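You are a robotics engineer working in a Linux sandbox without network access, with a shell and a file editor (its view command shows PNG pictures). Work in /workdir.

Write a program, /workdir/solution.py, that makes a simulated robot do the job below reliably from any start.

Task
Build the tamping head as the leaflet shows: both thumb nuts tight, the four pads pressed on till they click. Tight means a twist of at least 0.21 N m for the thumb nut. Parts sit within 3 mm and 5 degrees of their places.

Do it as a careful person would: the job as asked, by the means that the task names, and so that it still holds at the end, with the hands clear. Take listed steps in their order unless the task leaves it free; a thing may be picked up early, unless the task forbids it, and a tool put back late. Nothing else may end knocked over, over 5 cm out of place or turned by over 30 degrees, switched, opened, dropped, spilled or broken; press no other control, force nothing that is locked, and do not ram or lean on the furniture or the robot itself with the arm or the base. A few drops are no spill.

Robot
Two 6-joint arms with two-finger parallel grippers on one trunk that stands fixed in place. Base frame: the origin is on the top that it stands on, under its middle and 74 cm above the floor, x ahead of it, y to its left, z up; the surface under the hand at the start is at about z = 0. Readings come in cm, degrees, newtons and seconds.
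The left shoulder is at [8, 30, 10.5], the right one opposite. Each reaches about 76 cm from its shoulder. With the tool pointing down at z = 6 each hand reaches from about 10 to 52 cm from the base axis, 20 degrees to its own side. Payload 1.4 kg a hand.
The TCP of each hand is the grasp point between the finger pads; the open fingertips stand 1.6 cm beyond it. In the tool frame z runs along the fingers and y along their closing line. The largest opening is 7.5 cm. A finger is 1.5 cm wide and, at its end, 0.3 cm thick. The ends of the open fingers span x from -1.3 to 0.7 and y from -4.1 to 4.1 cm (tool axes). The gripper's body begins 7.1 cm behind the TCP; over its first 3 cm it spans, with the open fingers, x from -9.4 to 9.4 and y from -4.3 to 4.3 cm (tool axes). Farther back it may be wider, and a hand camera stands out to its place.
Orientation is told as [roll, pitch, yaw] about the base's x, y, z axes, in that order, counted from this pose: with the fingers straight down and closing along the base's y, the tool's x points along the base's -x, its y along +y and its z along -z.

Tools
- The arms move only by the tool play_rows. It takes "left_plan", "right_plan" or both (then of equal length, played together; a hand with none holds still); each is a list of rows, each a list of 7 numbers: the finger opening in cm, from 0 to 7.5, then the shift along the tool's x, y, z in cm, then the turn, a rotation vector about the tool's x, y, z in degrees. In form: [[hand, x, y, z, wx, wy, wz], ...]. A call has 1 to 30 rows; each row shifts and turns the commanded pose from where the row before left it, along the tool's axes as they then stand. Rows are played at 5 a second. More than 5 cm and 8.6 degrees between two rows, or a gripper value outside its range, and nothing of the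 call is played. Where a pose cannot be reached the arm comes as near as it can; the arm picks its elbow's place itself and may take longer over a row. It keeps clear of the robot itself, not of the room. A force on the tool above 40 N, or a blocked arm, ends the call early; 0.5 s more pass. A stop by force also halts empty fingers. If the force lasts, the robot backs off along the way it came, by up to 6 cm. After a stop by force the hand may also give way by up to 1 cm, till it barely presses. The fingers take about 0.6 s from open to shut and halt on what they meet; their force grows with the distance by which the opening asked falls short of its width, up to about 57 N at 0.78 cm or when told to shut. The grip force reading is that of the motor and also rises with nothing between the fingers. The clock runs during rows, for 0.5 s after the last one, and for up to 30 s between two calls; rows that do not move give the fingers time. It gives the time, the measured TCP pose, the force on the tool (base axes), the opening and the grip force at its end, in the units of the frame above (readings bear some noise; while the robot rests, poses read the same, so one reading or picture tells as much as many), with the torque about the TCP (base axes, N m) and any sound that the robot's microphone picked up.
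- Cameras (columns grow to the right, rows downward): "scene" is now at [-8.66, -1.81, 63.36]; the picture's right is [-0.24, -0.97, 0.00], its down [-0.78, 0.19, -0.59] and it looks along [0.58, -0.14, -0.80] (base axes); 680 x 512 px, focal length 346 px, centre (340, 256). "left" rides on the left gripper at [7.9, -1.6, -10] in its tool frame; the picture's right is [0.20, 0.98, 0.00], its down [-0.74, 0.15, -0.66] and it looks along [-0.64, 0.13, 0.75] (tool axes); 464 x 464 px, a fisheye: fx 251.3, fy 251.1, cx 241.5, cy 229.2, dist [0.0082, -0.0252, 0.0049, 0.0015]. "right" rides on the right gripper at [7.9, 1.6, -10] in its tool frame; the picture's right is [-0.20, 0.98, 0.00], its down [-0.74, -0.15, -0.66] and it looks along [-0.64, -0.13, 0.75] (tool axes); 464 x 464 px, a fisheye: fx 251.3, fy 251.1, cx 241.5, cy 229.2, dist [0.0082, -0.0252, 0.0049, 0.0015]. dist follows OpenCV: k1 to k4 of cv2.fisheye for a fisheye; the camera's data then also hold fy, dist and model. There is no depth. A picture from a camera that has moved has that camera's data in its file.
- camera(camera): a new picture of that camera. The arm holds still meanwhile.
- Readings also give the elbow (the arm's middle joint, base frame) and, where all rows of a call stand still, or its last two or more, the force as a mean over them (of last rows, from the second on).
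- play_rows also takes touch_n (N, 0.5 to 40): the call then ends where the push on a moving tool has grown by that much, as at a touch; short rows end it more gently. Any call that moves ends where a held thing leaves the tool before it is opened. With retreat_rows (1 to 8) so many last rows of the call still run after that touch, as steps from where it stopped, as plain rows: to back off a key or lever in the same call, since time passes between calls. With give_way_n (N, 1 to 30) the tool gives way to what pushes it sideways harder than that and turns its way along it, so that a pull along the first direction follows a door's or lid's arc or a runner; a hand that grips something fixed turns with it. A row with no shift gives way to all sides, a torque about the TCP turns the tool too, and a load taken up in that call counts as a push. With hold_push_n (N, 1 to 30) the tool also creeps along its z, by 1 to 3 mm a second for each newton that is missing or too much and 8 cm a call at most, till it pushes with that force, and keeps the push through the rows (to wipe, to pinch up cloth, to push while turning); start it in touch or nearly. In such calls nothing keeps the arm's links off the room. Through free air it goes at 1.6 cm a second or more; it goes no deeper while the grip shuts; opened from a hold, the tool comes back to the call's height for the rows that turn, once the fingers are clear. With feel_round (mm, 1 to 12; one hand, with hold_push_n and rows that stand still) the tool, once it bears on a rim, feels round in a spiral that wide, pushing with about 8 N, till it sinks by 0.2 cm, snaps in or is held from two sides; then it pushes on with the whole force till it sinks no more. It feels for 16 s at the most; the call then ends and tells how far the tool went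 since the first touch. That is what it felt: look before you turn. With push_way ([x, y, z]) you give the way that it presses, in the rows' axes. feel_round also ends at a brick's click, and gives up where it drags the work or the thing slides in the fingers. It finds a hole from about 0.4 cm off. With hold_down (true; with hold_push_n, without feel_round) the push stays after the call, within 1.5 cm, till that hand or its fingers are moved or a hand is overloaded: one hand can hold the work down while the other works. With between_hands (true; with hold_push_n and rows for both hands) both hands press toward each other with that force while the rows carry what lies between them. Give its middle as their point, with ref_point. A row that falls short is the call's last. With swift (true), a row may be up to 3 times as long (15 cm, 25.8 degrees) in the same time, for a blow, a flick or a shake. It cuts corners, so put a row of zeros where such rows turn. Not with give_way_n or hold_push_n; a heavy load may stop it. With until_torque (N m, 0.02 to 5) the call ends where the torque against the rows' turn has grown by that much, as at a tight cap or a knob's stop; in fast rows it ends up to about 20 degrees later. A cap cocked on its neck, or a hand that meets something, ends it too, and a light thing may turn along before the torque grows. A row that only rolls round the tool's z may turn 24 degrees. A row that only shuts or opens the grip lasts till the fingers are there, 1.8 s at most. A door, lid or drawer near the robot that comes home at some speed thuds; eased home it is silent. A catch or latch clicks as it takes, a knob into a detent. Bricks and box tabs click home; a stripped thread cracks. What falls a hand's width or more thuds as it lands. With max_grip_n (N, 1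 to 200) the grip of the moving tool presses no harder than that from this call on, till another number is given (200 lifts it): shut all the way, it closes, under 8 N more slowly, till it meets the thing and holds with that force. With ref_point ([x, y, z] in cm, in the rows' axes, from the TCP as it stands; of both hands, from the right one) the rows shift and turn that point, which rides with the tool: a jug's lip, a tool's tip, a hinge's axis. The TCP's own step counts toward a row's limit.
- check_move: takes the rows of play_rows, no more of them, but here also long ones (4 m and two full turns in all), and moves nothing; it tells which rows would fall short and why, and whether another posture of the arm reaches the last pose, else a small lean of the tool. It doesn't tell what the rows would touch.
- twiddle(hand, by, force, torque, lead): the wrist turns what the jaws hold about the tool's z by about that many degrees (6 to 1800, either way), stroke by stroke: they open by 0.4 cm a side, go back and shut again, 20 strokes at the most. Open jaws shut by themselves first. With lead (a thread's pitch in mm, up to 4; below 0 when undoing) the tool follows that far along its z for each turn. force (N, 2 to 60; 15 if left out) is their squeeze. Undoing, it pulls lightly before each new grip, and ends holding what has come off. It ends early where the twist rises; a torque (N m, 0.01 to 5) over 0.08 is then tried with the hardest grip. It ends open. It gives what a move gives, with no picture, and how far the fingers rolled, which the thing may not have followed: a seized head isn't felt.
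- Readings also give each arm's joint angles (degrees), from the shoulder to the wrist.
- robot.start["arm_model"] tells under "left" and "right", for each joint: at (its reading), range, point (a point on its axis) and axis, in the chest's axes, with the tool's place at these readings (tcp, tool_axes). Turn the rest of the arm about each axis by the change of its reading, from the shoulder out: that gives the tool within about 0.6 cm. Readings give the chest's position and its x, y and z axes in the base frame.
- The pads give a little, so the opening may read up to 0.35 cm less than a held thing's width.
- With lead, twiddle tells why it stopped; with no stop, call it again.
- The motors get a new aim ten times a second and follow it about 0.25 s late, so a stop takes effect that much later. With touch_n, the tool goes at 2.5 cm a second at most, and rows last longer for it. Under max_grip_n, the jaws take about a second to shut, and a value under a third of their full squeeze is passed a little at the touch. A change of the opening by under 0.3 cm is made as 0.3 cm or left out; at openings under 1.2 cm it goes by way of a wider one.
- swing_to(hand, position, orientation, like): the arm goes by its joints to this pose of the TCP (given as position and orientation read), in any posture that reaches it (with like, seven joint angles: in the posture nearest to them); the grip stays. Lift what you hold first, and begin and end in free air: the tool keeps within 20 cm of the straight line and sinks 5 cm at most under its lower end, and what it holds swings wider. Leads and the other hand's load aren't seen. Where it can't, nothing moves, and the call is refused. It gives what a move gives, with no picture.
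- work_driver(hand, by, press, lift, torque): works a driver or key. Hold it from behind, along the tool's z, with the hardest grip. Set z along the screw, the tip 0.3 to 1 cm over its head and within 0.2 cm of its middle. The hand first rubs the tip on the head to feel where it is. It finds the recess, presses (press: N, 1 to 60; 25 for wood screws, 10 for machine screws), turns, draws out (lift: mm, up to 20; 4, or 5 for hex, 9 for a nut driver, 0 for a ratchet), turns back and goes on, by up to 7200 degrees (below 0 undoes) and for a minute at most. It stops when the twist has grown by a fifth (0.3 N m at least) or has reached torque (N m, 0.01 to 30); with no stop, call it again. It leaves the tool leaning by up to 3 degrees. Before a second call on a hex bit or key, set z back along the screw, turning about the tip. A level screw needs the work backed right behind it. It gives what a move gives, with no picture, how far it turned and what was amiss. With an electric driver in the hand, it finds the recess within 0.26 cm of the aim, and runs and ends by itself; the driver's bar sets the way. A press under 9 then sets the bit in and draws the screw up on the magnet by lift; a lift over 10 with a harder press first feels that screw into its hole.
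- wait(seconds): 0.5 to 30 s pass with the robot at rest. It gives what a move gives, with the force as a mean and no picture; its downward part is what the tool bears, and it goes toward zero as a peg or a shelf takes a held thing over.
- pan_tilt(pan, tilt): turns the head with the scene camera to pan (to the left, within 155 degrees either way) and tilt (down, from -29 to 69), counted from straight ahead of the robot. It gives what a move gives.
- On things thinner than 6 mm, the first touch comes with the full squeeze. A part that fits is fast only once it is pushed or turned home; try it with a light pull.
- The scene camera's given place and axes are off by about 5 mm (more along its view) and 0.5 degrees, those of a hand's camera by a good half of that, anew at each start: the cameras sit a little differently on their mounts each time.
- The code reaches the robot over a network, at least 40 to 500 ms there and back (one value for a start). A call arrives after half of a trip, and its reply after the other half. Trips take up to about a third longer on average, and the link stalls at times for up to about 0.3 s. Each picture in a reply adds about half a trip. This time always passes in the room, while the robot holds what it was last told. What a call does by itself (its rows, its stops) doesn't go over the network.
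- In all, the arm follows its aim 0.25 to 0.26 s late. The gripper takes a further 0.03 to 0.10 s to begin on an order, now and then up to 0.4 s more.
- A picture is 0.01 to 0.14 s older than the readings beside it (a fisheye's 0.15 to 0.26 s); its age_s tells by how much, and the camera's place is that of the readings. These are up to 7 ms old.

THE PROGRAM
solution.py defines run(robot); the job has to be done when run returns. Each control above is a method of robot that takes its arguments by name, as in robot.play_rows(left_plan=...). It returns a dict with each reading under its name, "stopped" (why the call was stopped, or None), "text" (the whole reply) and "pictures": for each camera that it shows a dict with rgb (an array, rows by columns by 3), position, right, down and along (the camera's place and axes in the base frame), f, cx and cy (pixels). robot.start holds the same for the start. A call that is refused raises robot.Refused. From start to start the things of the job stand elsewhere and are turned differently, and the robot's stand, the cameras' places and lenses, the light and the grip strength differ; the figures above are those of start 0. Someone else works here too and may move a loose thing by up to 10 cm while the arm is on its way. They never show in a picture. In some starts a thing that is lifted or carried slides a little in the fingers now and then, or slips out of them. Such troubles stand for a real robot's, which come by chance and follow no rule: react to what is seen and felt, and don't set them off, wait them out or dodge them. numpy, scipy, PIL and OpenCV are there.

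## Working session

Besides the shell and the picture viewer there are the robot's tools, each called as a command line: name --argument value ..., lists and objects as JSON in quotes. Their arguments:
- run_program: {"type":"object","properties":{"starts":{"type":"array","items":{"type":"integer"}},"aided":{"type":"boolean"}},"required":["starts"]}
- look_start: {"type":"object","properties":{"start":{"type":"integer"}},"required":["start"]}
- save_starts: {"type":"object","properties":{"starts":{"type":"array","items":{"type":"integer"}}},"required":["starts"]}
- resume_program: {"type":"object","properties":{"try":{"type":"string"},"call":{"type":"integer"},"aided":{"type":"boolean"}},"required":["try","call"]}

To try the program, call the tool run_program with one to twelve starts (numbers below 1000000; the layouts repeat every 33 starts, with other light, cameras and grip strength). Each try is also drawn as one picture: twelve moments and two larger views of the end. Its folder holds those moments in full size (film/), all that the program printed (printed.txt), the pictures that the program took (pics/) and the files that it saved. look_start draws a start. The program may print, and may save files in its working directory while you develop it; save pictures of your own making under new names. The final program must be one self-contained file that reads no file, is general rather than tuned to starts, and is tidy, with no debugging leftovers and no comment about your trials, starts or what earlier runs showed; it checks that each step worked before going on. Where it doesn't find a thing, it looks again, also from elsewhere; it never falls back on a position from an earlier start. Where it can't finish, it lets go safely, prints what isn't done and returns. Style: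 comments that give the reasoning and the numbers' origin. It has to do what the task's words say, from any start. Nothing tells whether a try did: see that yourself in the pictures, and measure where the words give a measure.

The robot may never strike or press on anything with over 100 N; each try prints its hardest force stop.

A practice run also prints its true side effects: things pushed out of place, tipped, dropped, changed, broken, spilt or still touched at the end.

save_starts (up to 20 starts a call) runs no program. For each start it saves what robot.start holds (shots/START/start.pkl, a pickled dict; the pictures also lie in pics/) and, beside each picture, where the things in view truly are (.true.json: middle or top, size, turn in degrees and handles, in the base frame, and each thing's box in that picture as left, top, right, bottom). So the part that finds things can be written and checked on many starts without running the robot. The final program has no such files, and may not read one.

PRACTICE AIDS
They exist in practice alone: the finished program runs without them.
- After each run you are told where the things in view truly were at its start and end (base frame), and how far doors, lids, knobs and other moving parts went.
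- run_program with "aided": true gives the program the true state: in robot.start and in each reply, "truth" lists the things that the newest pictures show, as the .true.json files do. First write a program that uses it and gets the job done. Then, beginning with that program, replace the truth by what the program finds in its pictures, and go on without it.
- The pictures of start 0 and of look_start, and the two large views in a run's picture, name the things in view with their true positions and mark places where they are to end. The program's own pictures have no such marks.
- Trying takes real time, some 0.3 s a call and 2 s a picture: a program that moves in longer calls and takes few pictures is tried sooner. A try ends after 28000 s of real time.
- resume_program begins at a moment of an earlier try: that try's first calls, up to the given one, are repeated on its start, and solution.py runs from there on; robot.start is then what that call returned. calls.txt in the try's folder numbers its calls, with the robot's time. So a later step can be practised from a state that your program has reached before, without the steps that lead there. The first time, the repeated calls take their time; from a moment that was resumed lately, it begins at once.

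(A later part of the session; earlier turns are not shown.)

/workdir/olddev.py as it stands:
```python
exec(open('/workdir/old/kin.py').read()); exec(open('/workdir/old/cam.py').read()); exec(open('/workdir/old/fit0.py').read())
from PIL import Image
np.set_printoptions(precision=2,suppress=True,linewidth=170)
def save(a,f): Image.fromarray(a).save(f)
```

View /workdir/v/a.png

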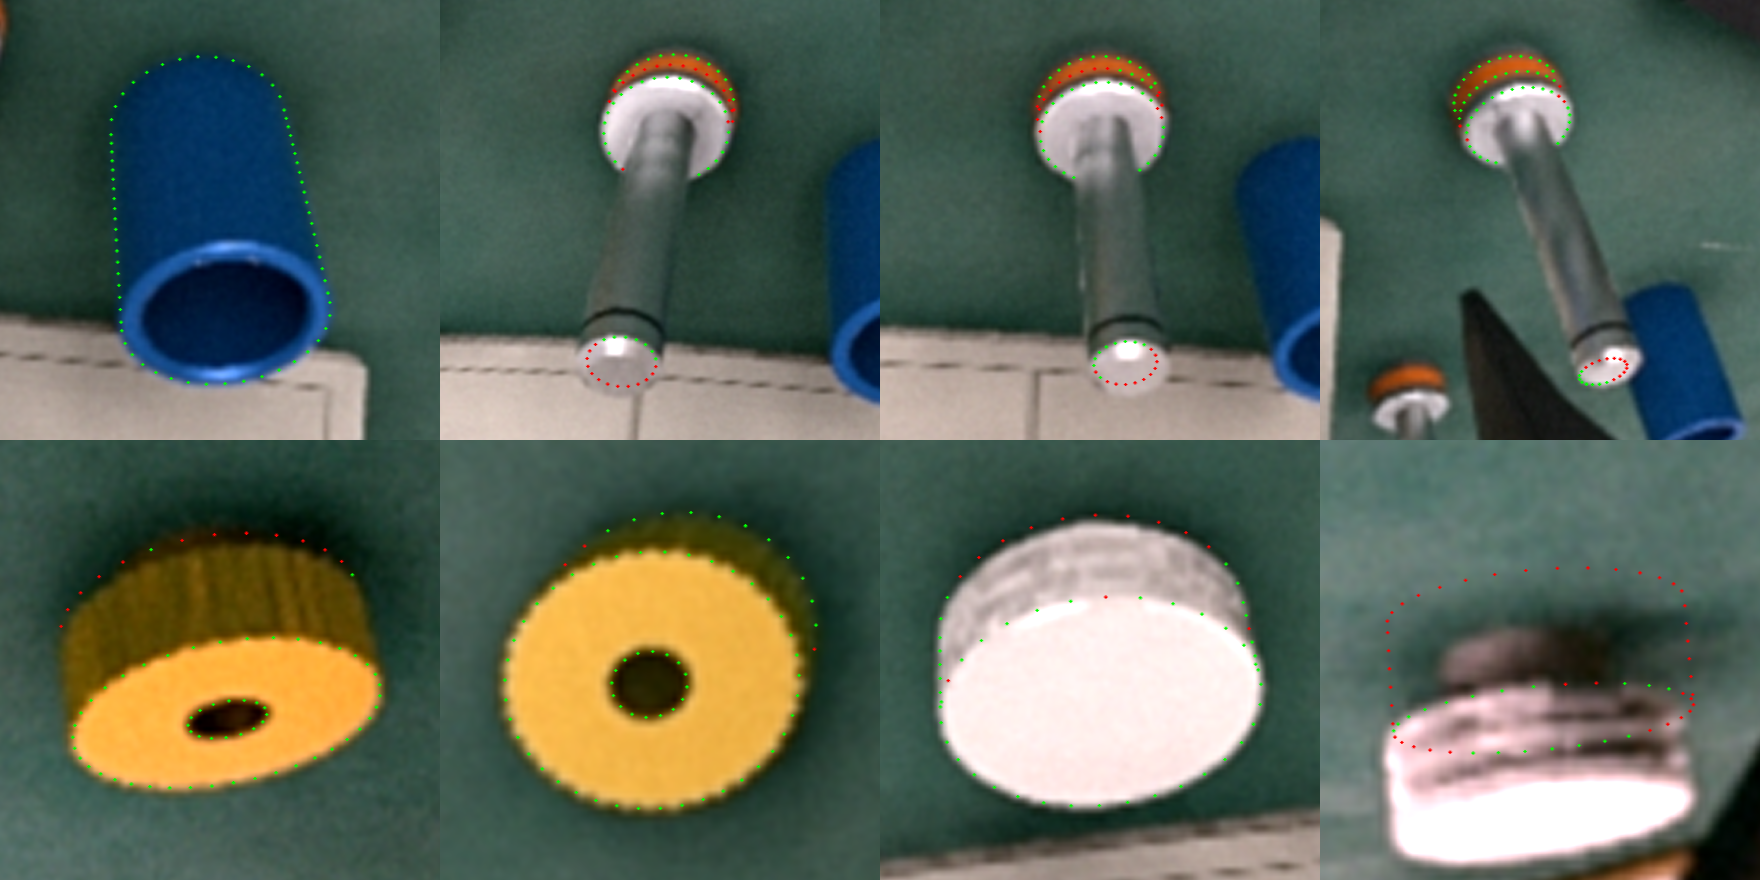

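```bash
cd /workdir && ls && cat src/1_geometry.py
```

```text
cal_lib.py
dev.py
fits.pkl
mont.py
old
olddev.py
pics
runs
shots
solution.py
src
start0
t.py
t2.py
v
"""Builds the tamping head as its leaflet shows.

Order: four barrels onto the manifold's spigots, four piston rods into the barrels, the guide
plate over rods and studs, two thumb nuts tight, four pads pressed on.

The scene camera finds the parts roughly. Each arm then learns the errors of its readings by
looking at the manifold, and every grasp and every joining is aimed with the hand's camera, by
fitting the known outlines of the parts to the edges in the picture.

Units: cm, degrees, newtons. A pose is a 4 x 4 matrix. A part's own frame has its origin in the
middle of its foot and z up; for the manifold and the plate, x runs along the length.
"""
import itertools

import cv2
import numpy as np
from scipy.spatial import ConvexHull
from scipy.spatial.transform import Rotation

X, Y, Z = np.eye(3)
DOWN = np.diag([-1.0, 1.0, -1.0])  # the tool's axes at orientation [0, 0, 0]


class Trouble(Exception):
    """A step did not work out."""


# ---------------------------------------------------------------------------- geometry

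def pose(turn=(0, 0, 0), place=(0, 0, 0)):
    """A pose from a rotation (a matrix, or a rotation vector in degrees) and a position."""
    turn = np.asarray(turn, float)
    result = np.eye(4)
    result[:3, :3] = turn if turn.ndim == 2 else cv2.Rodrigues(np.radians(turn))[0]
    result[:3, 3] = place
    return result


def shift(x=0.0, y=0.0, z=0.0):
    return pose(np.eye(3), (x, y, z))


def inv(frame):
    back = frame[:3, :3].T
    return pose(back, -back @ frame[:3, 3])


def carry(frame, points):
    """Points given in a frame, expressed in that frame's parent."""
    return np.asarray(points, float) @ frame[:3, :3].T + frame[:3, 3]


def to_pose(step):
    """A step is a shift and a rotation vector, six numbers."""
    return pose(step[3:], step[:3])


def to_step(frame):
    turn = Rotation.from_matrix(frame[:3, :3]).as_rotvec(degrees=True)
    return np.r_[frame[:3, 3], turn]


def turned_about(frame, turn, point):
    """The frame after a turn (base axes) about a point."""
    return pose(turn, point) @ shift(*-np.asarray(point)) @ frame


def heading(vector):
    return np.degrees(np.arctan2(vector[1], vector[0]))


def wrap(angle):
    return (angle + 180) % 360 - 180


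def length(vectors):
    return np.linalg.norm(vectors, axis=-1)


def circle(count):
    angle = np.arange(count) * 2 * np.pi / count
    return np.c_[np.cos(angle), np.sin(angle), np.zeros(count)]


def box(xs, ys, zs):
    return np.array(list(itertools.product(xs, ys, zs)), float)


def drum(radius, low, high, x=0.0):
    return np.vstack([circle(12) * radius * 1.02 + (x, 0, z) for z in (low, high)])


class Solid:
    """A convex body, for clearances and for what hides what in a picture."""

    def __init__(self, corners, planes=None):
        self.corners = np.asarray(corners, float)
        if planes is None:
            planes = np.unique(ConvexHull(self.corners).equations.round(5), axis=0)
        self.planes = planes

    def at(self, frame):
        return Solid(carry(frame, self.corners), self.planes @ inv(frame))

    def distance(self, points):
        """Negative inside; beside a corner it errs on the small side."""
        return (points @ self.planes[:, :3].T + self.planes[:, 3]).max(-1)

    def hides(self, eye, points, margin):
        """Whether the body, grown by margin, lies between the eye and each point."""
        start = self.planes[:, :3] @ eye + self.planes[:, 3] - margin
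        rate = (points - eye) @ self.planes[:, :3].T + 1e-12
        cut = -start / rate
        enter = np.where(rate < 0, cut, 0).max(1)
        leave = np.where(rate > 0, cut, 1).min(1)
        return np.maximum(enter, 0) < np.minimum(leave, 1)


def hidden(solids, eye, points, margin=0.1):
    result = np.zeros(len(points), bool)
    for solid in solids:
        result |= solid.hides(eye, points, margin)
    return result
```

```bash
cd /workdir && cat src/2_parts.py && cat src/3_sight.py && cat dev.py
```

```text
# ---------------------------------------------------------------------------- the parts

# Sizes as measured on the parts.
PORTS = (-9.0, -3.0, 3.0, 9.0)  # spigots, and the plate's bushes, along the manifold
STUDS = (-13.8, 13.8)
DECK = 2.4  # the manifold's top face
SPIGOT_TOP = 3.05
STUD_TOP = 9.9
BARREL_TOP = DECK + 5.0
ROD_TOP = SPIGOT_TOP + 7.6
PLATE_TOP = BARREL_TOP + 1.2

# Colour weights on the balanced picture. Each is high on the inside of an edge, and scaled so
# that a clear edge drops by 2 or more.
LIGHT = np.array([1, 0, 0]) / 25  # metal and white; the mat has little red
DARK = np.array([0, -1, 0]) / 15
BLUE = np.array([-0.6, -0.4, 1]) / 11
BRASS = np.array([0.6, 0.4, -1]) / 14
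ORANGE = np.array([1, -0.6, -0.4]) / 14

# An outline is a table of edge samples: point, tangent, outward direction, colour weight.


def straight(start, end, outward, colour, spacing=0.3):
    start, end = np.array(start, float), np.array(end, float)
    count = max(2, int(length(end - start) / spacing))
    points = start + np.outer((np.arange(count) + 0.5) / count, end - start)
    rest = np.r_[(end - start) / length(end - start), outward, colour]
    return np.c_[points, np.tile(rest, (count, 1))]


def ring(radius, z, colour, x=0.0, count=32):
    out = circle(count)
    return np.c_[out * radius + (x, 0, z), np.cross(Z, out), out, np.tile(colour, (count, 1))]


def facing(edges, eye):
    return ((eye - edges[:, :3]) * edges[:, 6:9]).sum(1) > 0


def flanks(radius, low, high, colour, eye, x=0.0, spacing=0.25):
    """The two sides of an upright cylinder as the eye sees them."""
    towards = (eye - (x, 0, 0)) * (1, 1, 0)
    share = min(radius / max(length(towards), 1e-6), 1.0)
    towards /= max(length(towards), 1e-6)
    sides = [towards * share + sign * np.sqrt(1 - share ** 2) * np.cross(Z, towards) for sign in (1, -1)]
    return np.vstack([straight(out * radius + (x, 0, low), out * radius + (x, 0, high), out, colour, spacing)
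                      for out in sides])


def silhouette(radius, low, high, colour, eye):
    top, foot = ring(radius, high, colour), ring(radius, low, colour)
    if eye[2] < low:
        top, foot = foot, top
    return np.vstack([top[~facing(top, eye)], foot[facing(foot, eye)], flanks(radius, low, high, colour, eye)])


def rectangle(half_x, half_y, z, colour):
    return np.vstack(
        [straight((-half_x, s * half_y, z), (half_x, s * half_y, z), s * Y, colour, 0.4) for s in (1, -1)]
        + [straight((s * half_x, -half_y, z), (s * half_x, half_y, z), s * X, colour, 0.25) for s in (1, -1)])


def manifold_outline(eye):
    holes = [ring(0.2, SPIGOT_TOP, -LIGHT, x, 10) for x in PORTS]
    tips = [ring(0.33, STUD_TOP, LIGHT, x, 12) for x in STUDS]
    return np.vstack([rectangle(15.5, 2.83, DECK, LIGHT)] + holes + tips)


def barrel_outline(eye):
    return silhouette(1.6, 0.05, 4.95, BLUE, eye)


def rod_outline(eye):
    seal = np.vstack([ring(1.2, 0.45, ORANGE), ring(1.2, 0.95, ORANGE) * np.r_[[1] * 9, [-1] * 3]])
    piston = ring(1.15, 1.4, LIGHT)
    shank = Solid(drum(0.5, 1.4, 7.6))
    return np.vstack([seal[facing(seal, eye)], piston[~shank.hides(eye, piston[:, :3], 0.05)],
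                      ring(0.45, 7.5, LIGHT, count=20)])


def plate_outline(eye):
    top, foot = rectangle(15.5, 2.2, 1.2, DARK), rectangle(15.5, 2.2, 0.0, DARK)
    bushes = [ring(radius, 1.2, sign * LIGHT, x, 20) for x in PORTS for radius, sign in ((1.0, 1), (0.65, -1))]
    return np.vstack([top[~facing(top, eye)], foot[facing(foot, eye)]] + bushes)


def nut_outline(eye):
    foot = ring(1.48, 0.55, BRASS)
    return np.vstack([ring(1.48, 1.7, LIGHT, count=40), ring(0.38, 1.7, -LIGHT, count=16), foot[facing(foot, eye)]])


def pad_outline(eye):
    top = ring(2.08, 2.5, LIGHT)
    return np.vstack([silhouette(2.08, 1.0, 2.5, LIGHT, eye), top[facing(top, eye)]])


class Kind:
    def __init__(self, name, outline, bodies, width=None, height=None):
        self.name, self.outline, self.width, self.height = name, outline, width, height
        self.solids = [Solid(corners) for corners in bodies]


MANIFOLD = Kind('manifold', manifold_outline,
                [box((-15.5, 15.5), (-2.8, 2.8), (0, DECK)), box((-9.7, 9.7), (-3.4, 3.4), (0, 1.7))]
                + [drum(0.4, DECK, STUD_TOP, x) for x in STUDS])
BARREL = Kind('barrel', barrel_outline, [drum(1.6, 0, 5.0)], 3.2, 5.0)
ROD = Kind('piston rod', rod_outline, [drum(1.2, 0, 1.4), drum(0.5, 1.4, 7.6)], 1.0, 7.6)
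PLATE = Kind('guide plate', plate_outline, [box((-15.5, 15.5), (-2.2, 2.2), (0, 1.2))], 4.4, 1.2)
NUT = Kind('thumb nut', nut_outline, [drum(1.5, 0.55, 1.7), drum(0.8, 0, 0.55)], 3.0, 1.7)
PAD = Kind('pad', pad_outline, [drum(2.1, 1.0, 2.5), drum(1.2, 0, 1.0)], 4.2, 2.5)


class Thing:
    def __init__(self, kind, frame):
        self.kind, self.frame = kind, frame

    @property
    def place(self):
        return self.frame[:3, 3]

    def solids(self, parent=np.eye(4)):
        return [solid.at(parent @ self.frame) for solid in self.kind.solids]


# ---------------------------------------------------------------------------- pictures

MAT = np.array([68, 95, 85], np.float32)  # the mat's colour under a light in which white is neutral
EDGE_NOISE = 0.9  # px; well above the scatter, as neighbouring samples share their errors


class View:
    """A picture with its lens, its colours balanced on the green mat."""

    def __init__(self, picture):
        axes = np.c_[picture['right'], picture['down'], picture['along']]
        self.frame = pose(Rotation.from_matrix(axes).as_matrix(), picture['position'])
        self.focal = np.array([picture['f'], picture.get('fy', picture['f'])])
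        self.centre = np.array([picture['cx'], picture['cy']]) - 0.5
        self.fisheye = picture.get('dist')
        self.blockers = []  # solids in the base frame that may stand in the way
        image = np.asarray(picture['rgb'], np.float32)
        red, green, blue = cv2.split(cv2.blur(image, (5, 5)) + 1)
        mat = (green > 1.2 * red) & (green > 0.92 * blue) & (green > 25)
        self.image = image * (MAT / np.median(image[mat], 0)) if mat.sum() > 500 else image

    def bend(self, angle):
        square, k = angle ** 2, self.fisheye
        return 1 + square * (k[0] + square * (k[1] + square * (k[2] + square * k[3])))

    def pixels(self, points):
        """Pixels of points in the base frame."""
        local = carry(inv(self.frame), points)
        if self.fisheye is None:
            return local[..., :2] / np.maximum(local[..., 2:], 1e-3) * self.focal + self.centre
        off = length(local[..., :2]) + 1e-9
        angle = np.arctan2(off, local[..., 2])
        scale = angle * self.bend(np.minimum(angle, 1.3)) / off
        return local[..., :2] * scale[..., None] * self.focal + self.centre

    def on_level(self, pixels, z):
        """Where the rays of these pixels meet the height z (far away if they never do)."""
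        flat = (np.asarray(pixels, float) - self.centre) / self.focal
        forward = np.ones(flat.shape[:-1])
        if self.fisheye is not None:
            angle = off = length(flat) + 1e-9
            for _ in range(6):
                angle = off / self.bend(angle)
            flat, forward = flat * (np.sin(angle) / off)[..., None], np.cos(angle)
        ray = np.concatenate([flat, forward[..., None]], -1) @ self.frame[:3, :3].T
        return self.eye + ray * (z - self.eye[2]) / np.minimum(ray[..., 2:], -1e-3)

    @property
    def eye(self):
        return self.frame[:3, 3]

    def shows(self, points, border=4):
        pixels = self.pixels(points)
        inside = ((pixels > border) & (pixels < np.array(self.image.shape[1::-1]) - border)).all(-1)
        if self.fisheye is not None:  # the lens's image circle ends 62 degrees off its axis
            inside &= length(pixels - self.centre) < 268 - border
        return inside & ~hidden(self.blockers, self.eye, points)

    def colours(self, pixels):
        """Colours at an array of pixels (two or more leading axes); NaN outside the picture."""
        grid = np.asarray(pixels, np.float32).reshape(-1, pixels.shape[-2], 2)
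        found = cv2.remap(self.image, grid[..., 0], grid[..., 1], cv2.INTER_LINEAR, borderValue=[np.nan] * 4)
        return found.reshape(pixels.shape[:-1] + (3,))

    def drawn(self, frame, outline):
        """The visible samples of an outline, their pixels and their outward normals in the picture."""
        edges = outline(carry(inv(frame), self.eye))
        edges = edges[self.shows(carry(frame, edges[:, :3]))]
        pixels = self.pixels(carry(frame, edges[:, :3]))
        along = self.pixels(carry(frame, edges[:, :3] + 0.01 * edges[:, 3:6])) - pixels
        out = self.pixels(carry(frame, edges[:, :3] + 0.01 * edges[:, 6:9])) - pixels
        normals = along[:, ::-1] * (1, -1) / (length(along)[:, None] + 1e-12)
        return edges, pixels, normals * np.sign((normals * out).sum(1))[:, None]

    def rates(self, frame, points):
        """How the pixels of points move with a step of their frame: points x 2 x 6."""
        pixels = self.pixels(carry(frame, points))
        return np.stack([(self.pixels(carry(frame @ to_pose(step), points)) - pixels) / 1e-3
                         for step in np.eye(6) * 1e-3], -1)

    def edges_near(self, pixels, normals, colours, reach):
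        """For each sample the edge of its colour within reach: its pixel and its strength."""
        steps = np.arange(-reach - 1.5, reach + 1.51, 0.5)
        across = pixels[:, None] + steps[:, None] * normals[:, None]
        aside = (normals[:, ::-1] * (0.8, -0.8))[:, None]
        profile = sum(self.colours(across + k * aside) for k in (-1, 0, 1)) / 3
        change = np.nan_to_num(profile[:, :-4] - profile[:, 4:])
        drop = (change * colours[:, None]).sum(-1)
        steps, each = steps[2:-2], np.arange(len(pixels))
        peaks = drop[:, 1:-1] * (drop[:, 1:-1] >= drop[:, :-2]) * (drop[:, 1:-1] > drop[:, 2:])
        best = np.argmax(peaks * np.exp(-0.5 * (steps[1:-1] / reach) ** 2), 1) + 1
        before, top, after = (drop[each, best + k] for k in (-1, 0, 1))
        offset = steps[best] + np.clip(0.25 * (before - after) / np.minimum(before - 2 * top + after, -1e-6), -0.5, 0.5)
        return pixels + offset[:, None] * normals, peaks[each, best - 1]

    def search(self, frame, outline, spans):
        """The pose, within spans (one per part of a step) of frame, whose outline meets the most edges."""
        edges, pixels, normals = self.drawn(frame, outline)
        if len(edges) < 8:
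            return frame
        keep = np.linspace(0, len(edges) - 1, min(len(edges), 120)).astype(int)
        edges, pixels, normals = edges[keep], pixels[keep], normals[keep]
        rates = self.rates(frame, edges[:, :3])
        widths = np.asarray(spans) * np.sqrt((rates ** 2).sum(1).mean(0))
        gauge = 1.5  # px between tries, widened till there are few enough of them
        while np.prod(2 * np.ceil(widths / gauge) + 1) > 12000:
            gauge *= 1.15
        axes = [np.linspace(-span, span, 2 * int(np.ceil(width / gauge)) + 1) for span, width in zip(spans, widths)]
        steps = np.stack(np.meshgrid(*axes), -1).reshape(-1, 6)
        moved = pixels + np.einsum('npk,sk->snp', rates, steps)
        change = self.colours(moved - gauge * normals) - self.colours(moved + gauge * normals)
        score = np.clip(np.nan_to_num((change * edges[:, 9:]).sum(-1)), -1, 2.5).mean(1)
        score -= 0.08 * ((steps / np.maximum(spans, 1e-6)) ** 2).sum(1)
        return frame @ to_pose(steps[score.argmax()])

    def fit(self, expected, outline, spread, start=None, reaches=(4, 3, 2, 2)):
        """Fits an outline to the picture's edges. spread (six deviations, or their covariance) says
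        how far the pose may lie from expected, as a step in its own frame."""
        spread = np.asarray(spread, float)
        prior = np.diag(1 / spread ** 2) if spread.ndim == 1 else np.linalg.inv(spread)
        frame = expected if start is None else start
        for reach in reaches:
            edges, pixels, normals = self.drawn(frame, outline)
            if len(edges) < 8:
                return Fit(expected, np.linalg.inv(prior), 0, 0.0)
            found, strength = self.edges_near(pixels, normals, edges[:, 9:], reach)
            rates = np.einsum('npk,np->nk', self.rates(frame, edges[:, :3]), normals)
            for power in (1, 1, 2, 2):
                miss = ((found - self.pixels(carry(frame, edges[:, :3]))) * normals).sum(1)
                weight = np.clip(strength - 0.7, 0, 1) / (1 + (miss / (0.35 * reach)) ** 2) ** power / EDGE_NOISE ** 2
                knowledge = prior + rates.T @ (rates * weight[:, None])
                pull = rates.T @ (weight * miss) - prior @ to_step(inv(expected) @ frame)
                frame = frame @ to_pose(np.linalg.solve(knowledge, pull))
        met = (strength > 1) & (abs(miss) < 1)
        return Fit(frame, np.linalg.inv(knowledge), met.sum(), met.mean())


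class Fit:
    """A fitted pose, its covariance, and how many (and what share) of the samples met an edge."""

    def __init__(self, frame, covariance, count, share):
        self.frame, self.covariance, self.count, self.share = frame, covariance, count, share

    def good(self, share=0.5, count=15):
        return self.share >= share and self.count >= count

import glob,pickle,json,time
for _f in sorted(glob.glob('/workdir/src/[0-9]*.py')): exec(compile(open(_f).read(),_f,'exec'))
from PIL import Image
np.set_printoptions(precision=2,suppress=True,linewidth=170)
def save(a,f): Image.fromarray(np.clip(a,0,255).astype(np.uint8)).save(f)
def crop(v,items,size=300,span=None,dots=True):
    """items: list of (frame,outline); zoomed crop with the samples drawn"""
    D=[v.drawn(f,o) for f,o in items];P=np.vstack([d[1] for d in D])
    if not len(P): return np.zeros((size,size,3),np.uint8)
    c=(P.min(0)+P.max(0))/2;span=span or (P.max(0)-P.min(0)).max()*1.25+8;k=size/span
    A=np.array([[k,0,size/2-k*c[0]],[0,k,size/2-k*c[1]]]);im=np.clip(cv2.warpAffine(v.image,A,(size,size),flags=cv2.INTER_CUBIC),0,255).astype(np.uint8)
    for e,p,n in D:
        if not len(e) or not dots: continue
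        f,st=v.edges_near(p,n,e[:,9:],2);ok=(st>1)&(abs(((f-p)*n).sum(1))<1)
        for q,o in zip(p,ok): cv2.circle(im,tuple(np.int32((q@A[:,:2].T+A[:,2])*16)),16,(0,255,0) if o else (255,0,0),-1,cv2.LINE_AA,4)
    return im
def sheet(ims,cols,f='v/a.png'):
    ims=list(ims)+[ims[0]*0]*(-len(ims)%cols);save(np.vstack([np.hstack(ims[i:i+cols]) for i in range(0,len(ims),cols)]),f)
KN={'cylinder barrel':BARREL,'piston rod':ROD,'tamping pad':PAD,'thumb nut':NUT,'guide plate':PLATE,'air manifold':MANIFOLD}
```

```bash
cd /workdir && cat old/kin.py && cat old/arm0.py && cat t2.py && cat cal_lib.py
```

```text
import numpy as np, pickle, time
from scipy.spatial.transform import Rotation as Rot
R0=np.diag([-1.,1,-1])
def Rof(o): return Rot.from_euler('xyz',o,degrees=True).as_matrix()@R0
def oof(R): return Rot.from_matrix(R@R0).as_euler('xyz',degrees=True)
def rv2R(v):
    return Rot.from_rotvec(v).as_matrix()
def R2rv(R): return Rot.from_matrix(R).as_rotvec()
def pose(R,p):
    T=np.eye(4);T[:3,:3]=R;T[:3,3]=p;return T
def inv(T): return pose(T[:3,:3].T,-T[:3,:3].T@T[:3,3])
J=[0,1,3,4,5,6]
class Kin:
    def __init__(s,start,h):
        m=start['arm_model'][h]; c=np.array(start['chest position'])
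        s.at=np.array(m['at'])[J]; s.rng=np.array(m['range'])[J]
        s.pt=np.array(m['point'])[J]+c; s.ax=np.array(m['axis'])[J]; s.ax/=np.linalg.norm(s.ax,axis=1)[:,None]
        s.T0=pose(Rot.from_matrix(np.array(m['tool_axes']).T).as_matrix(),np.array(m['tcp'])+c)
    def fk(s,q,jac=False):
        T=np.eye(4);P=[];A=[]
        for i in range(6):
            P.append(T[:3,:3]@s.pt[i]+T[:3,3]);A.append(T[:3,:3]@s.ax[i])
            R=rv2R(s.ax[i]*np.radians(q[i]-s.at[i])); T=T@pose(R,s.pt[i]-R@s.pt[i])
        T=T@s.T0
        if not jac: return T
        A=np.array(A);P=np.array(P)
        return T,np.vstack([np.cross(A,T[:3,3]-P).T,A.T])
    def ik(s,T,q0):
        q=np.array(q0,float)
        for i in range(40):
            F,Jm=s.fk(q,True)
            e=np.r_[T[:3,3]-F[:3,3],R2rv(T[:3,:3]@F[:3,:3].T)]
            if np.abs(e).max()<1e-6: break
            d=np.degrees(np.linalg.solve(Jm.T@Jm+1e-6*np.eye(6),Jm.T@e)); q+=d*min(1,20/np.abs(d).max())
        return q
def tool(r,h): return pose(Rof(r[h+'_orientation']),r[h+'_position'])
def joints(r,h): return np.array(r[h+'_joint angles'])[J]
def row(A,B,gap):
    D=inv(A)@B
    return [float(gap),*map(float,D[:3,3]),*map(float,np.degrees(R2rv(D[:3,:3])))]
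np.set_printoptions(precision=2,suppress=True,linewidth=170)
SH={'left':np.array([6,30.]),'right':np.array([6,-30.])}
def aim(h,p,lean,spin=0,yaw=None):
    d=np.array(p[:2])-SH[h]; az=np.degrees(np.arctan2(d[1],d[0]))
    if yaw is not None: spin=yaw-az
    return pose(Rz(az)@rv2R([0,-np.radians(lean),0])@Rz(spin)@R0,p)
class Arm:
    def __init__(s,robot,h):
        s.robot=robot;s.h=h;s.K=Kin(robot.start,h);s.r=robot.start;s.gap=7.5;s.C=None
        s.q=joints(s.r,h);s.log=[]
    def take(s,r):
        s.r=r;s.T=tool(r,s.h);s.q=s.K.ik(s.T,joints(r,s.h));s.F=np.array(r[s.h+'_contact_force'])
        s.log.append((None if s.C is None else s.c.copy(),s.q.copy(),{k:v for k,v in r.items() if k!='truth'}))
        if r['stopped'] or 'out of reach' in r['text']: print('!!',r['stopped'],[l for l in r['text'].split('\n') if 'hand' in l])
        return r
    def ok(s,T):
        q=s.K.ik(T,s.K.at)
        return np.abs(s.K.fk(q)-T).max()<1e-3 and (q>s.K.rng[:,0]+3).all() and (q<s.K.rng[:,1]-3).all()
    def swing(s,T):
        s.C=T;s.c=s.K.ik(T,s.q)
        return s.take(s.robot.swing_to(hand=s.h,position=list(map(float,T[:3,3])),orientation=list(map(float,oof(T[:3,:3])))))
    def play(s,qs,**kw):
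        rows=[]
        for q in qs:
            T=s.K.fk(q); rows.append(row(s.C,T,s.gap)); s.C=T; s.c=np.array(q)
        for i in range(0,len(rows),30): r=s.take(s.robot.play_rows(**{s.h+'_plan':rows[i:i+30]},**kw))
        return r
    def line(s,T,step=3.5,hold=2):
        A=s.C;rv=R2rv(A[:3,:3].T@T[:3,:3]);d=T[:3,3]-A[:3,3]
        n=int(max(1,np.ceil(np.linalg.norm(d)/step),np.ceil(np.degrees(np.linalg.norm(rv))/(2*step))))
        qs=[];q=s.c
        for i in range(1,n+1):
            q=s.K.ik(pose(A[:3,:3]@rv2R(rv*i/n),A[:3,3]+d*i/n),q);qs.append(q)
        return s.play(qs+[q]*hold)
    def jmove(s,q,hold=2):
        n=1
        while True:
            qs=[s.c+(q-s.c)*i/n for i in range(n+1)];Ts=[s.K.fk(x) for x in qs]
            rr=np.array([row(a,b,0) for a,b in zip(Ts,Ts[1:])])
            if np.linalg.norm(rr[:,1:4],axis=1).max()<4 and np.linalg.norm(rr[:,4:],axis=1).max()<8: break
            n+=1
        return s.play(qs[1:]+[q]*hold)
    def shot(s,tag=None):
        r=s.robot.camera(camera=s.h); p=r['pictures'][s.h]
        SHOTS.append(dict(h=s.h,pic=p,q=s.q.copy(),c=s.c.copy(),T=s.T.copy(),tag=tag,gap=s.r[s.h+'_finger_gap'],truth=r.get('truth')))
        return p
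SHOTS=[]
def park(a):
    sg=1 if a.h=='left' else -1
    return aim(a.h,[22,sg*42,24],30)
def dump(robot,arms):
    pickle.dump(dict(start=robot.start,shots=SHOTS,logs={a.h:a.log for a in arms}),open('log.pkl','wb'))
from cal_lib import *
BAD=[]
for s,D in OUT.items():
  SH=pickle.load(open(f'runs/006_start{s}/log.pkl','rb'))['shots']
  for x,sh in zip(D['o'],SH): x['cam']=Cam(sh['pic']);x['cam'].img=balance(x['cam'].rgb)
  for h in ('left','right'):
    K=Kin(D['start'],h);o=[x for x in D['o'] if x['h']==h]
    X=inv(o[0]['Tt'])@o[0]['Tc'];Gr=np.array([grav(K,x['q']) for x in o]);Sg=np.array([np.clip((x['c']-x['q'])/.3,-1,1) for x in o])
    def pred(p):
        M=D['M']@pose(Rz(p[26]),[p[24],p[25],p[27]])
        return [inv(K.fk(x['q']+p[:6]+p[6:12]*g+p[12:18]*sg)@X@se3(p[18:24]))@M for x,g,sg in zip(o,Gr,Sg)]
    err=lambda p:[log3(inv(x['T'])@T) for x,T in zip(o,pred(p))]
    sig=np.r_[[3]*6,.01,.3,.3,.6,.6,.01,[.2]*6,[.27]*3,[.005]*3,.04,.04,.3,.05]
    for it in range(3):
        Ws=[np.linalg.cholesky(np.linalg.inv(np.linalg.inv(x['H']+np.eye(6))+np.diag([.02,.02,.02,.001,.001,.001])**2)).T for x in o]
        def f(p):
            z=np.array([W@e for W,e in zip(Ws,err(p))])/1.5;n=(z**2).sum(1,keepdims=True)+1e-9
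            return np.r_[(z*np.sqrt(np.log1p(n/12)*12/n)).ravel(),p/sig]
        r=least_squares(f,np.zeros(28) if it==0 else p,x_scale=sig,max_nfev=25);p=r.x
        if it<2:
            for x,T in zip(o,pred(p)):
                old=x['T'];x['T'],x['H'],x['dbg']=fit(x['cam'],T,manifold_model,[.3,.3,.3,.02,.02,.02],(4,3,2,2))
                if it==0 and np.linalg.norm(log3(inv(old)@x['T'])[:3])>.6: BAD.append((x['cam'],old,x['dbg']))
    e=np.array(err(p));print(s,h,'chi %.2f'%np.std(r.fun[:-28]*1.5),'pos',e[:,:3].std(0),'rot',np.degrees(e[:,3:].std(0)))
    print('   off',p[:6],'comp',p[6:12],'back',p[12:18],'\n   tot',p[:6]+p[6:12]*Gr.mean(0),'mount',p[18:21],np.degrees(p[21:24]),'M',p[24:])
print(len(BAD));save(np.hstack([draw(*b,1) for b in BAD[::max(1,len(BAD)//4)][:4]]),'v/a.png')
from olddev import *
from scipy.optimize import least_squares
OUT=pickle.load(open('fits.pkl','rb'))
def grav(K,q):
    T,Jm=K.fk(q,True);A=Jm[3:].T
    # joint points
    Ts=np.eye(4);P=[]
    for i in range(6):
        P.append(Ts[:3,:3]@K.pt[i]+Ts[:3,3]);R=rv2R(K.ax[i]*np.radians(q[i]-K.at[i])); Ts=Ts@pose(R,K.pt[i]-R@K.pt[i])
    m=[(1,1.2,(P[1]+P[2])/2),(2,1.0,(P[2]+P[3])/2),(3,.45,(P[3]+P[4])/2),(4,.4,P[5]),(5,.7,tf(T,[-3.5,0,-8]))]
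    return np.array([sum(A[j]@np.cross((p-P[j])/100,[0,0,-9.8*w]) for l,w,p in m if l>=j) for j in range(6)])
```

```bash
cd /workdir && python -c "
import pickle,json,numpy as np
s=pickle.load(open('shots/0/start.pkl','rb'))
for k,v in s.items():
    if k not in('pictures','text','truth'): print(k,v)
print({k:(v if k!='rgb' else v.shape) for k,v in s['pictures']['scene'].items()})
"; ls shots/0 shots/0/pics; cat shots/0/pics/000_scene.true.json | head -c 3000; ls runs
```

```text
stopped None
time 0.0
left_position [39.82, 29.32, 11.75]
left_orientation [-0.8, 0.1, 0.1]
left_contact_force [-0.1, -0.2, 0.5]
left_wrist_torque [0.03, 0.01, 0.02]
left_finger_gap 7.49
left_gripper_force 0.0
left_joint angles [0.6, 24.7, 0.0, 76.1, 79.3, 89.2, 0.7]
left_elbow [19.0, 29.89, 34.5]
right_position [39.77, -29.43, 12.49]
right_orientation [0.7, 0.6, 0.8]
right_contact_force [0.7, 0.5, 0.3]
right_wrist_torque [0.02, 0.02, -0.02]
right_finger_gap 7.49
right_gripper_force 0.1
right_joint angles [0.6, 25.4, 0.0, 73.6, 81.6, 89.3, -0.2]
right_elbow [19.3, -29.9, 34.4]
chest position [0.01, -0.01, 10.5]
chest axes [[1.0, 0.0, 0.0], [0.0, 1.0, 0.0], [0.0, 0.0, 1.0]]
head pan, tilt [-13.8, 53.6]
arm_model {'left': {'at': [0.64, 24.73, 0.01, 76.08, 79.25, 89.17, 0.72], 'range': [[-148.0, 173.0], [-88.0, 118.0], [0.0, 0.0], [2.0, 175.0], [-88.0, 88.0], [2.0, 178.0], [-118.0, 118.0]], 'point': [[6.0, 30.0, -4.09], [8.0, 29.98, 0.0], [8.0, 29.98, 0.0], [19.04, 29.85, 23.98], [44.23, 29.57, 25.28], [48.18, 29.53, 17.88], [44.22, 29.52, 14.35]], 'axis': [[0.0, 0.0, -1.0], [0.0111, 0.9999, 0.0], [0.0, 0.0, 0.0], [0.0111, 0.9999, 0.0], [0.0111, 0.9999, 0.0], [0.9999, -0.0111, -0.0011], [0.0012, 0.0144, 0.9999]], 'slides': [False, False, False, False, False, False, False], 'tcp': [39.81, 29.33,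 1.26], 'tool_axes': [[-1.0, -0.0014, 0.0013], [-0.0014, 0.9999, -0.0144], [-0.0012, -0.0144, -0.9999]]}, 'right': {'at': [0.63, 25.35, 0.0, 73.65, 81.63, 89.27, -0.17], 'range': [[-148.0, 173.0], [-88.0, 118.0], [0.0, 0.0], [2.0, 175.0], [-88.0, 88.0], [2.0, 178.0], [-118.0, 118.0]], 'point': [[6.0, -30.0, -4.09], [8.0, -29.98, 0.0], [8.0, -29.98, 0.0], [19.3, -29.85, 23.86], [44.44, -29.57, 25.95], [48.31, -29.53, 18.51], [44.32, -29.53, 15.02]], 'axis': [[0.0, 0.0, 1.0], [-0.0111, 0.9999, 0.0], [0.0, 0.0, 0.0], [-0.0111, 0.9999, 0.0], [-0.0111, 0.9999, 0.0], [-0.9999, -0.0111, 0.011], [-0.0111, 0.0126, -0.9999]], 'slides': [False, False, False, False, False, False, False], 'tcp': [39.77, -29.43, 1.97], 'tool_axes': [[-0.9998, -0.0141, 0.011], [-0.014, 0.9998, 0.0128], [-0.0111, 0.0126, -0.9999]]}}
{'position': array([-8.66, -1.81, 63.36]), 'right': array([-0.2389, -0.971 ,  0.    ]), 'down': array([-0.7813,  0.1922, -0.5938]), 'along': array([ 0.5766, -0.1418, -0.8046]), 'f': 346.3, 'cx': 340.0, 'cy': 256.0, 'age_s': 0.121, 'rgb': (512, 680, 3)}
shots/0:
pics
start.pkl

shots/0/pics:
000_left.json
000_left.png
000_left.true.json
000_right.json
000_right.png
000_right.true.json
000_scene.json
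000_scene.png
000_scene.true.json
{"time_s": 0.0, "things": [{"name": "air manifold", "centre": [32.7, -12.9, 5.0], "size": [31.0, 6.8, 9.9], "yaw": -88.0, "tilt": 0, "foot_top_z": [0.0, 9.9], "box": [270, 229, 415, 299]}, {"name": "cylinder barrel", "centre": [27.3, 13.0, 2.5], "size": [3.2, 3.2, 5.0], "yaw": 71.0, "tilt": 0, "foot_top_z": [0.0, 5.0], "box": [210, 300, 233, 326]}, {"name": "piston rod", "centre": [46.0, -6.0, 3.8], "size": [2.4, 2.4, 7.6], "yaw": -93.0, "tilt": 0, "foot_top_z": [0.0, 7.6], "box": [296, 210, 307, 237]}, {"name": "cylinder barrel", "centre": [24.7, 20.1, 2.5], "size": [3.2, 3.2, 5.0], "yaw": -67.0, "tilt": 0, "foot_top_z": [0.0, 5.0], "box": [170, 320, 197, 347]}, {"name": "piston rod", "centre": [59.8, 10.8, 3.8], "size": [2.4, 2.4, 7.6], "yaw": -145.0, "tilt": 0, "foot_top_z": [0.0, 7.6], "box": [218, 182, 233, 209]}, {"name": "cylinder barrel", "centre": [47.6, -0.9, 2.5], "size": [3.2, 3.2, 5.0], "yaw": -129.0, "tilt": 0, "foot_top_z": [0.0, 5.0], "box": [270, 213, 287, 237]}, {"name": "piston rod", "centre": [19.9, 14.7, 3.8], "size": [2.4, 2.4, 7.6], "yaw": -167.0, "tilt": 0, "foot_top_z": [0.0, 7.6], "box": [202, 337, 224, 362]}, {"name": "cylinder barrel", "centre": [54.3, 17.6, 2.5], "size": [3.2, 3.2, 5.0], "yaw": -174.0, "tilt": 0, "foot_top_z": [0.0, 5.0], "box": [188, 208, 208, 231]}, {"name": "piston rod", "centre": [47.6, 6.5, 3.8], "size": [2.4, 2.4, 7.6], "yaw": -158.0, "tilt": 0, "foot_top_z": [0.0, 7.6], "box": [239, 215, 254, 242]}, {"name": "guide plate", "centre": [19.9, -17.8, 0.6], "size": [31.0, 4.4, 1.2], "yaw": -110.0, "tilt": 0, "foot_top_z": [0.0, 1.2], "box": [304, 299, 456, 335]}, {"name": "tamping pad", "centre": [47.4, -44.7, 1.3], "size": [4.2, 4.2, 2.5], "yaw": 23.0, "tilt": 0, "foot_top_z": [0.0, 2.5],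 "box": [441, 189, 458, 205]}, {"name": "tamping pad", "centre": [34.1, -49.2, 1.3], "size": [4.2, 4.2, 2.5], "yaw": -152.0, "tilt": 0, "foot_top_z": [0.0, 2.5]}, {"name": "tamping pad", "centre": [47.4, -20.1, 1.3], "size": [4.2, 4.2, 2.5], "yaw": -72.0, "tilt": 0, "foot_top_z": [0.0, 2.5], "box": [349, 206, 366, 222]}, {"name": "tamping pad", "centre": [24.1, -38.0, 1.3], "size": [4.2, 4.2, 2.5], "yaw": 120.0, "tilt": 0, "foot_top_z": [0.0, 2.5], "box": [456, 267, 467, 286]}, {"name": "thumb nut", "centre": [38.9, -32.8, 0.9], "size": [3.0, 3.0, 1.7], "yaw": 21.0, "tilt": 0, "foot_top_z": [0.0, 1.7], "box": [412, 225, 425, 237]}, {"name": "thumb nut", "centre": [43.2, -12.7, 0.9], "size": [3.0, 3.0, 1.7], "yaw": 131.0, "tilt": 0, "foot_top_z": [0.0, 1.7], "box": [325, 228, 338, 240]}]}003_start20
004_start0
005_start0
006_start10
006_start20
006_start30
006_start5
007_start0
008_start0
009_start0
```

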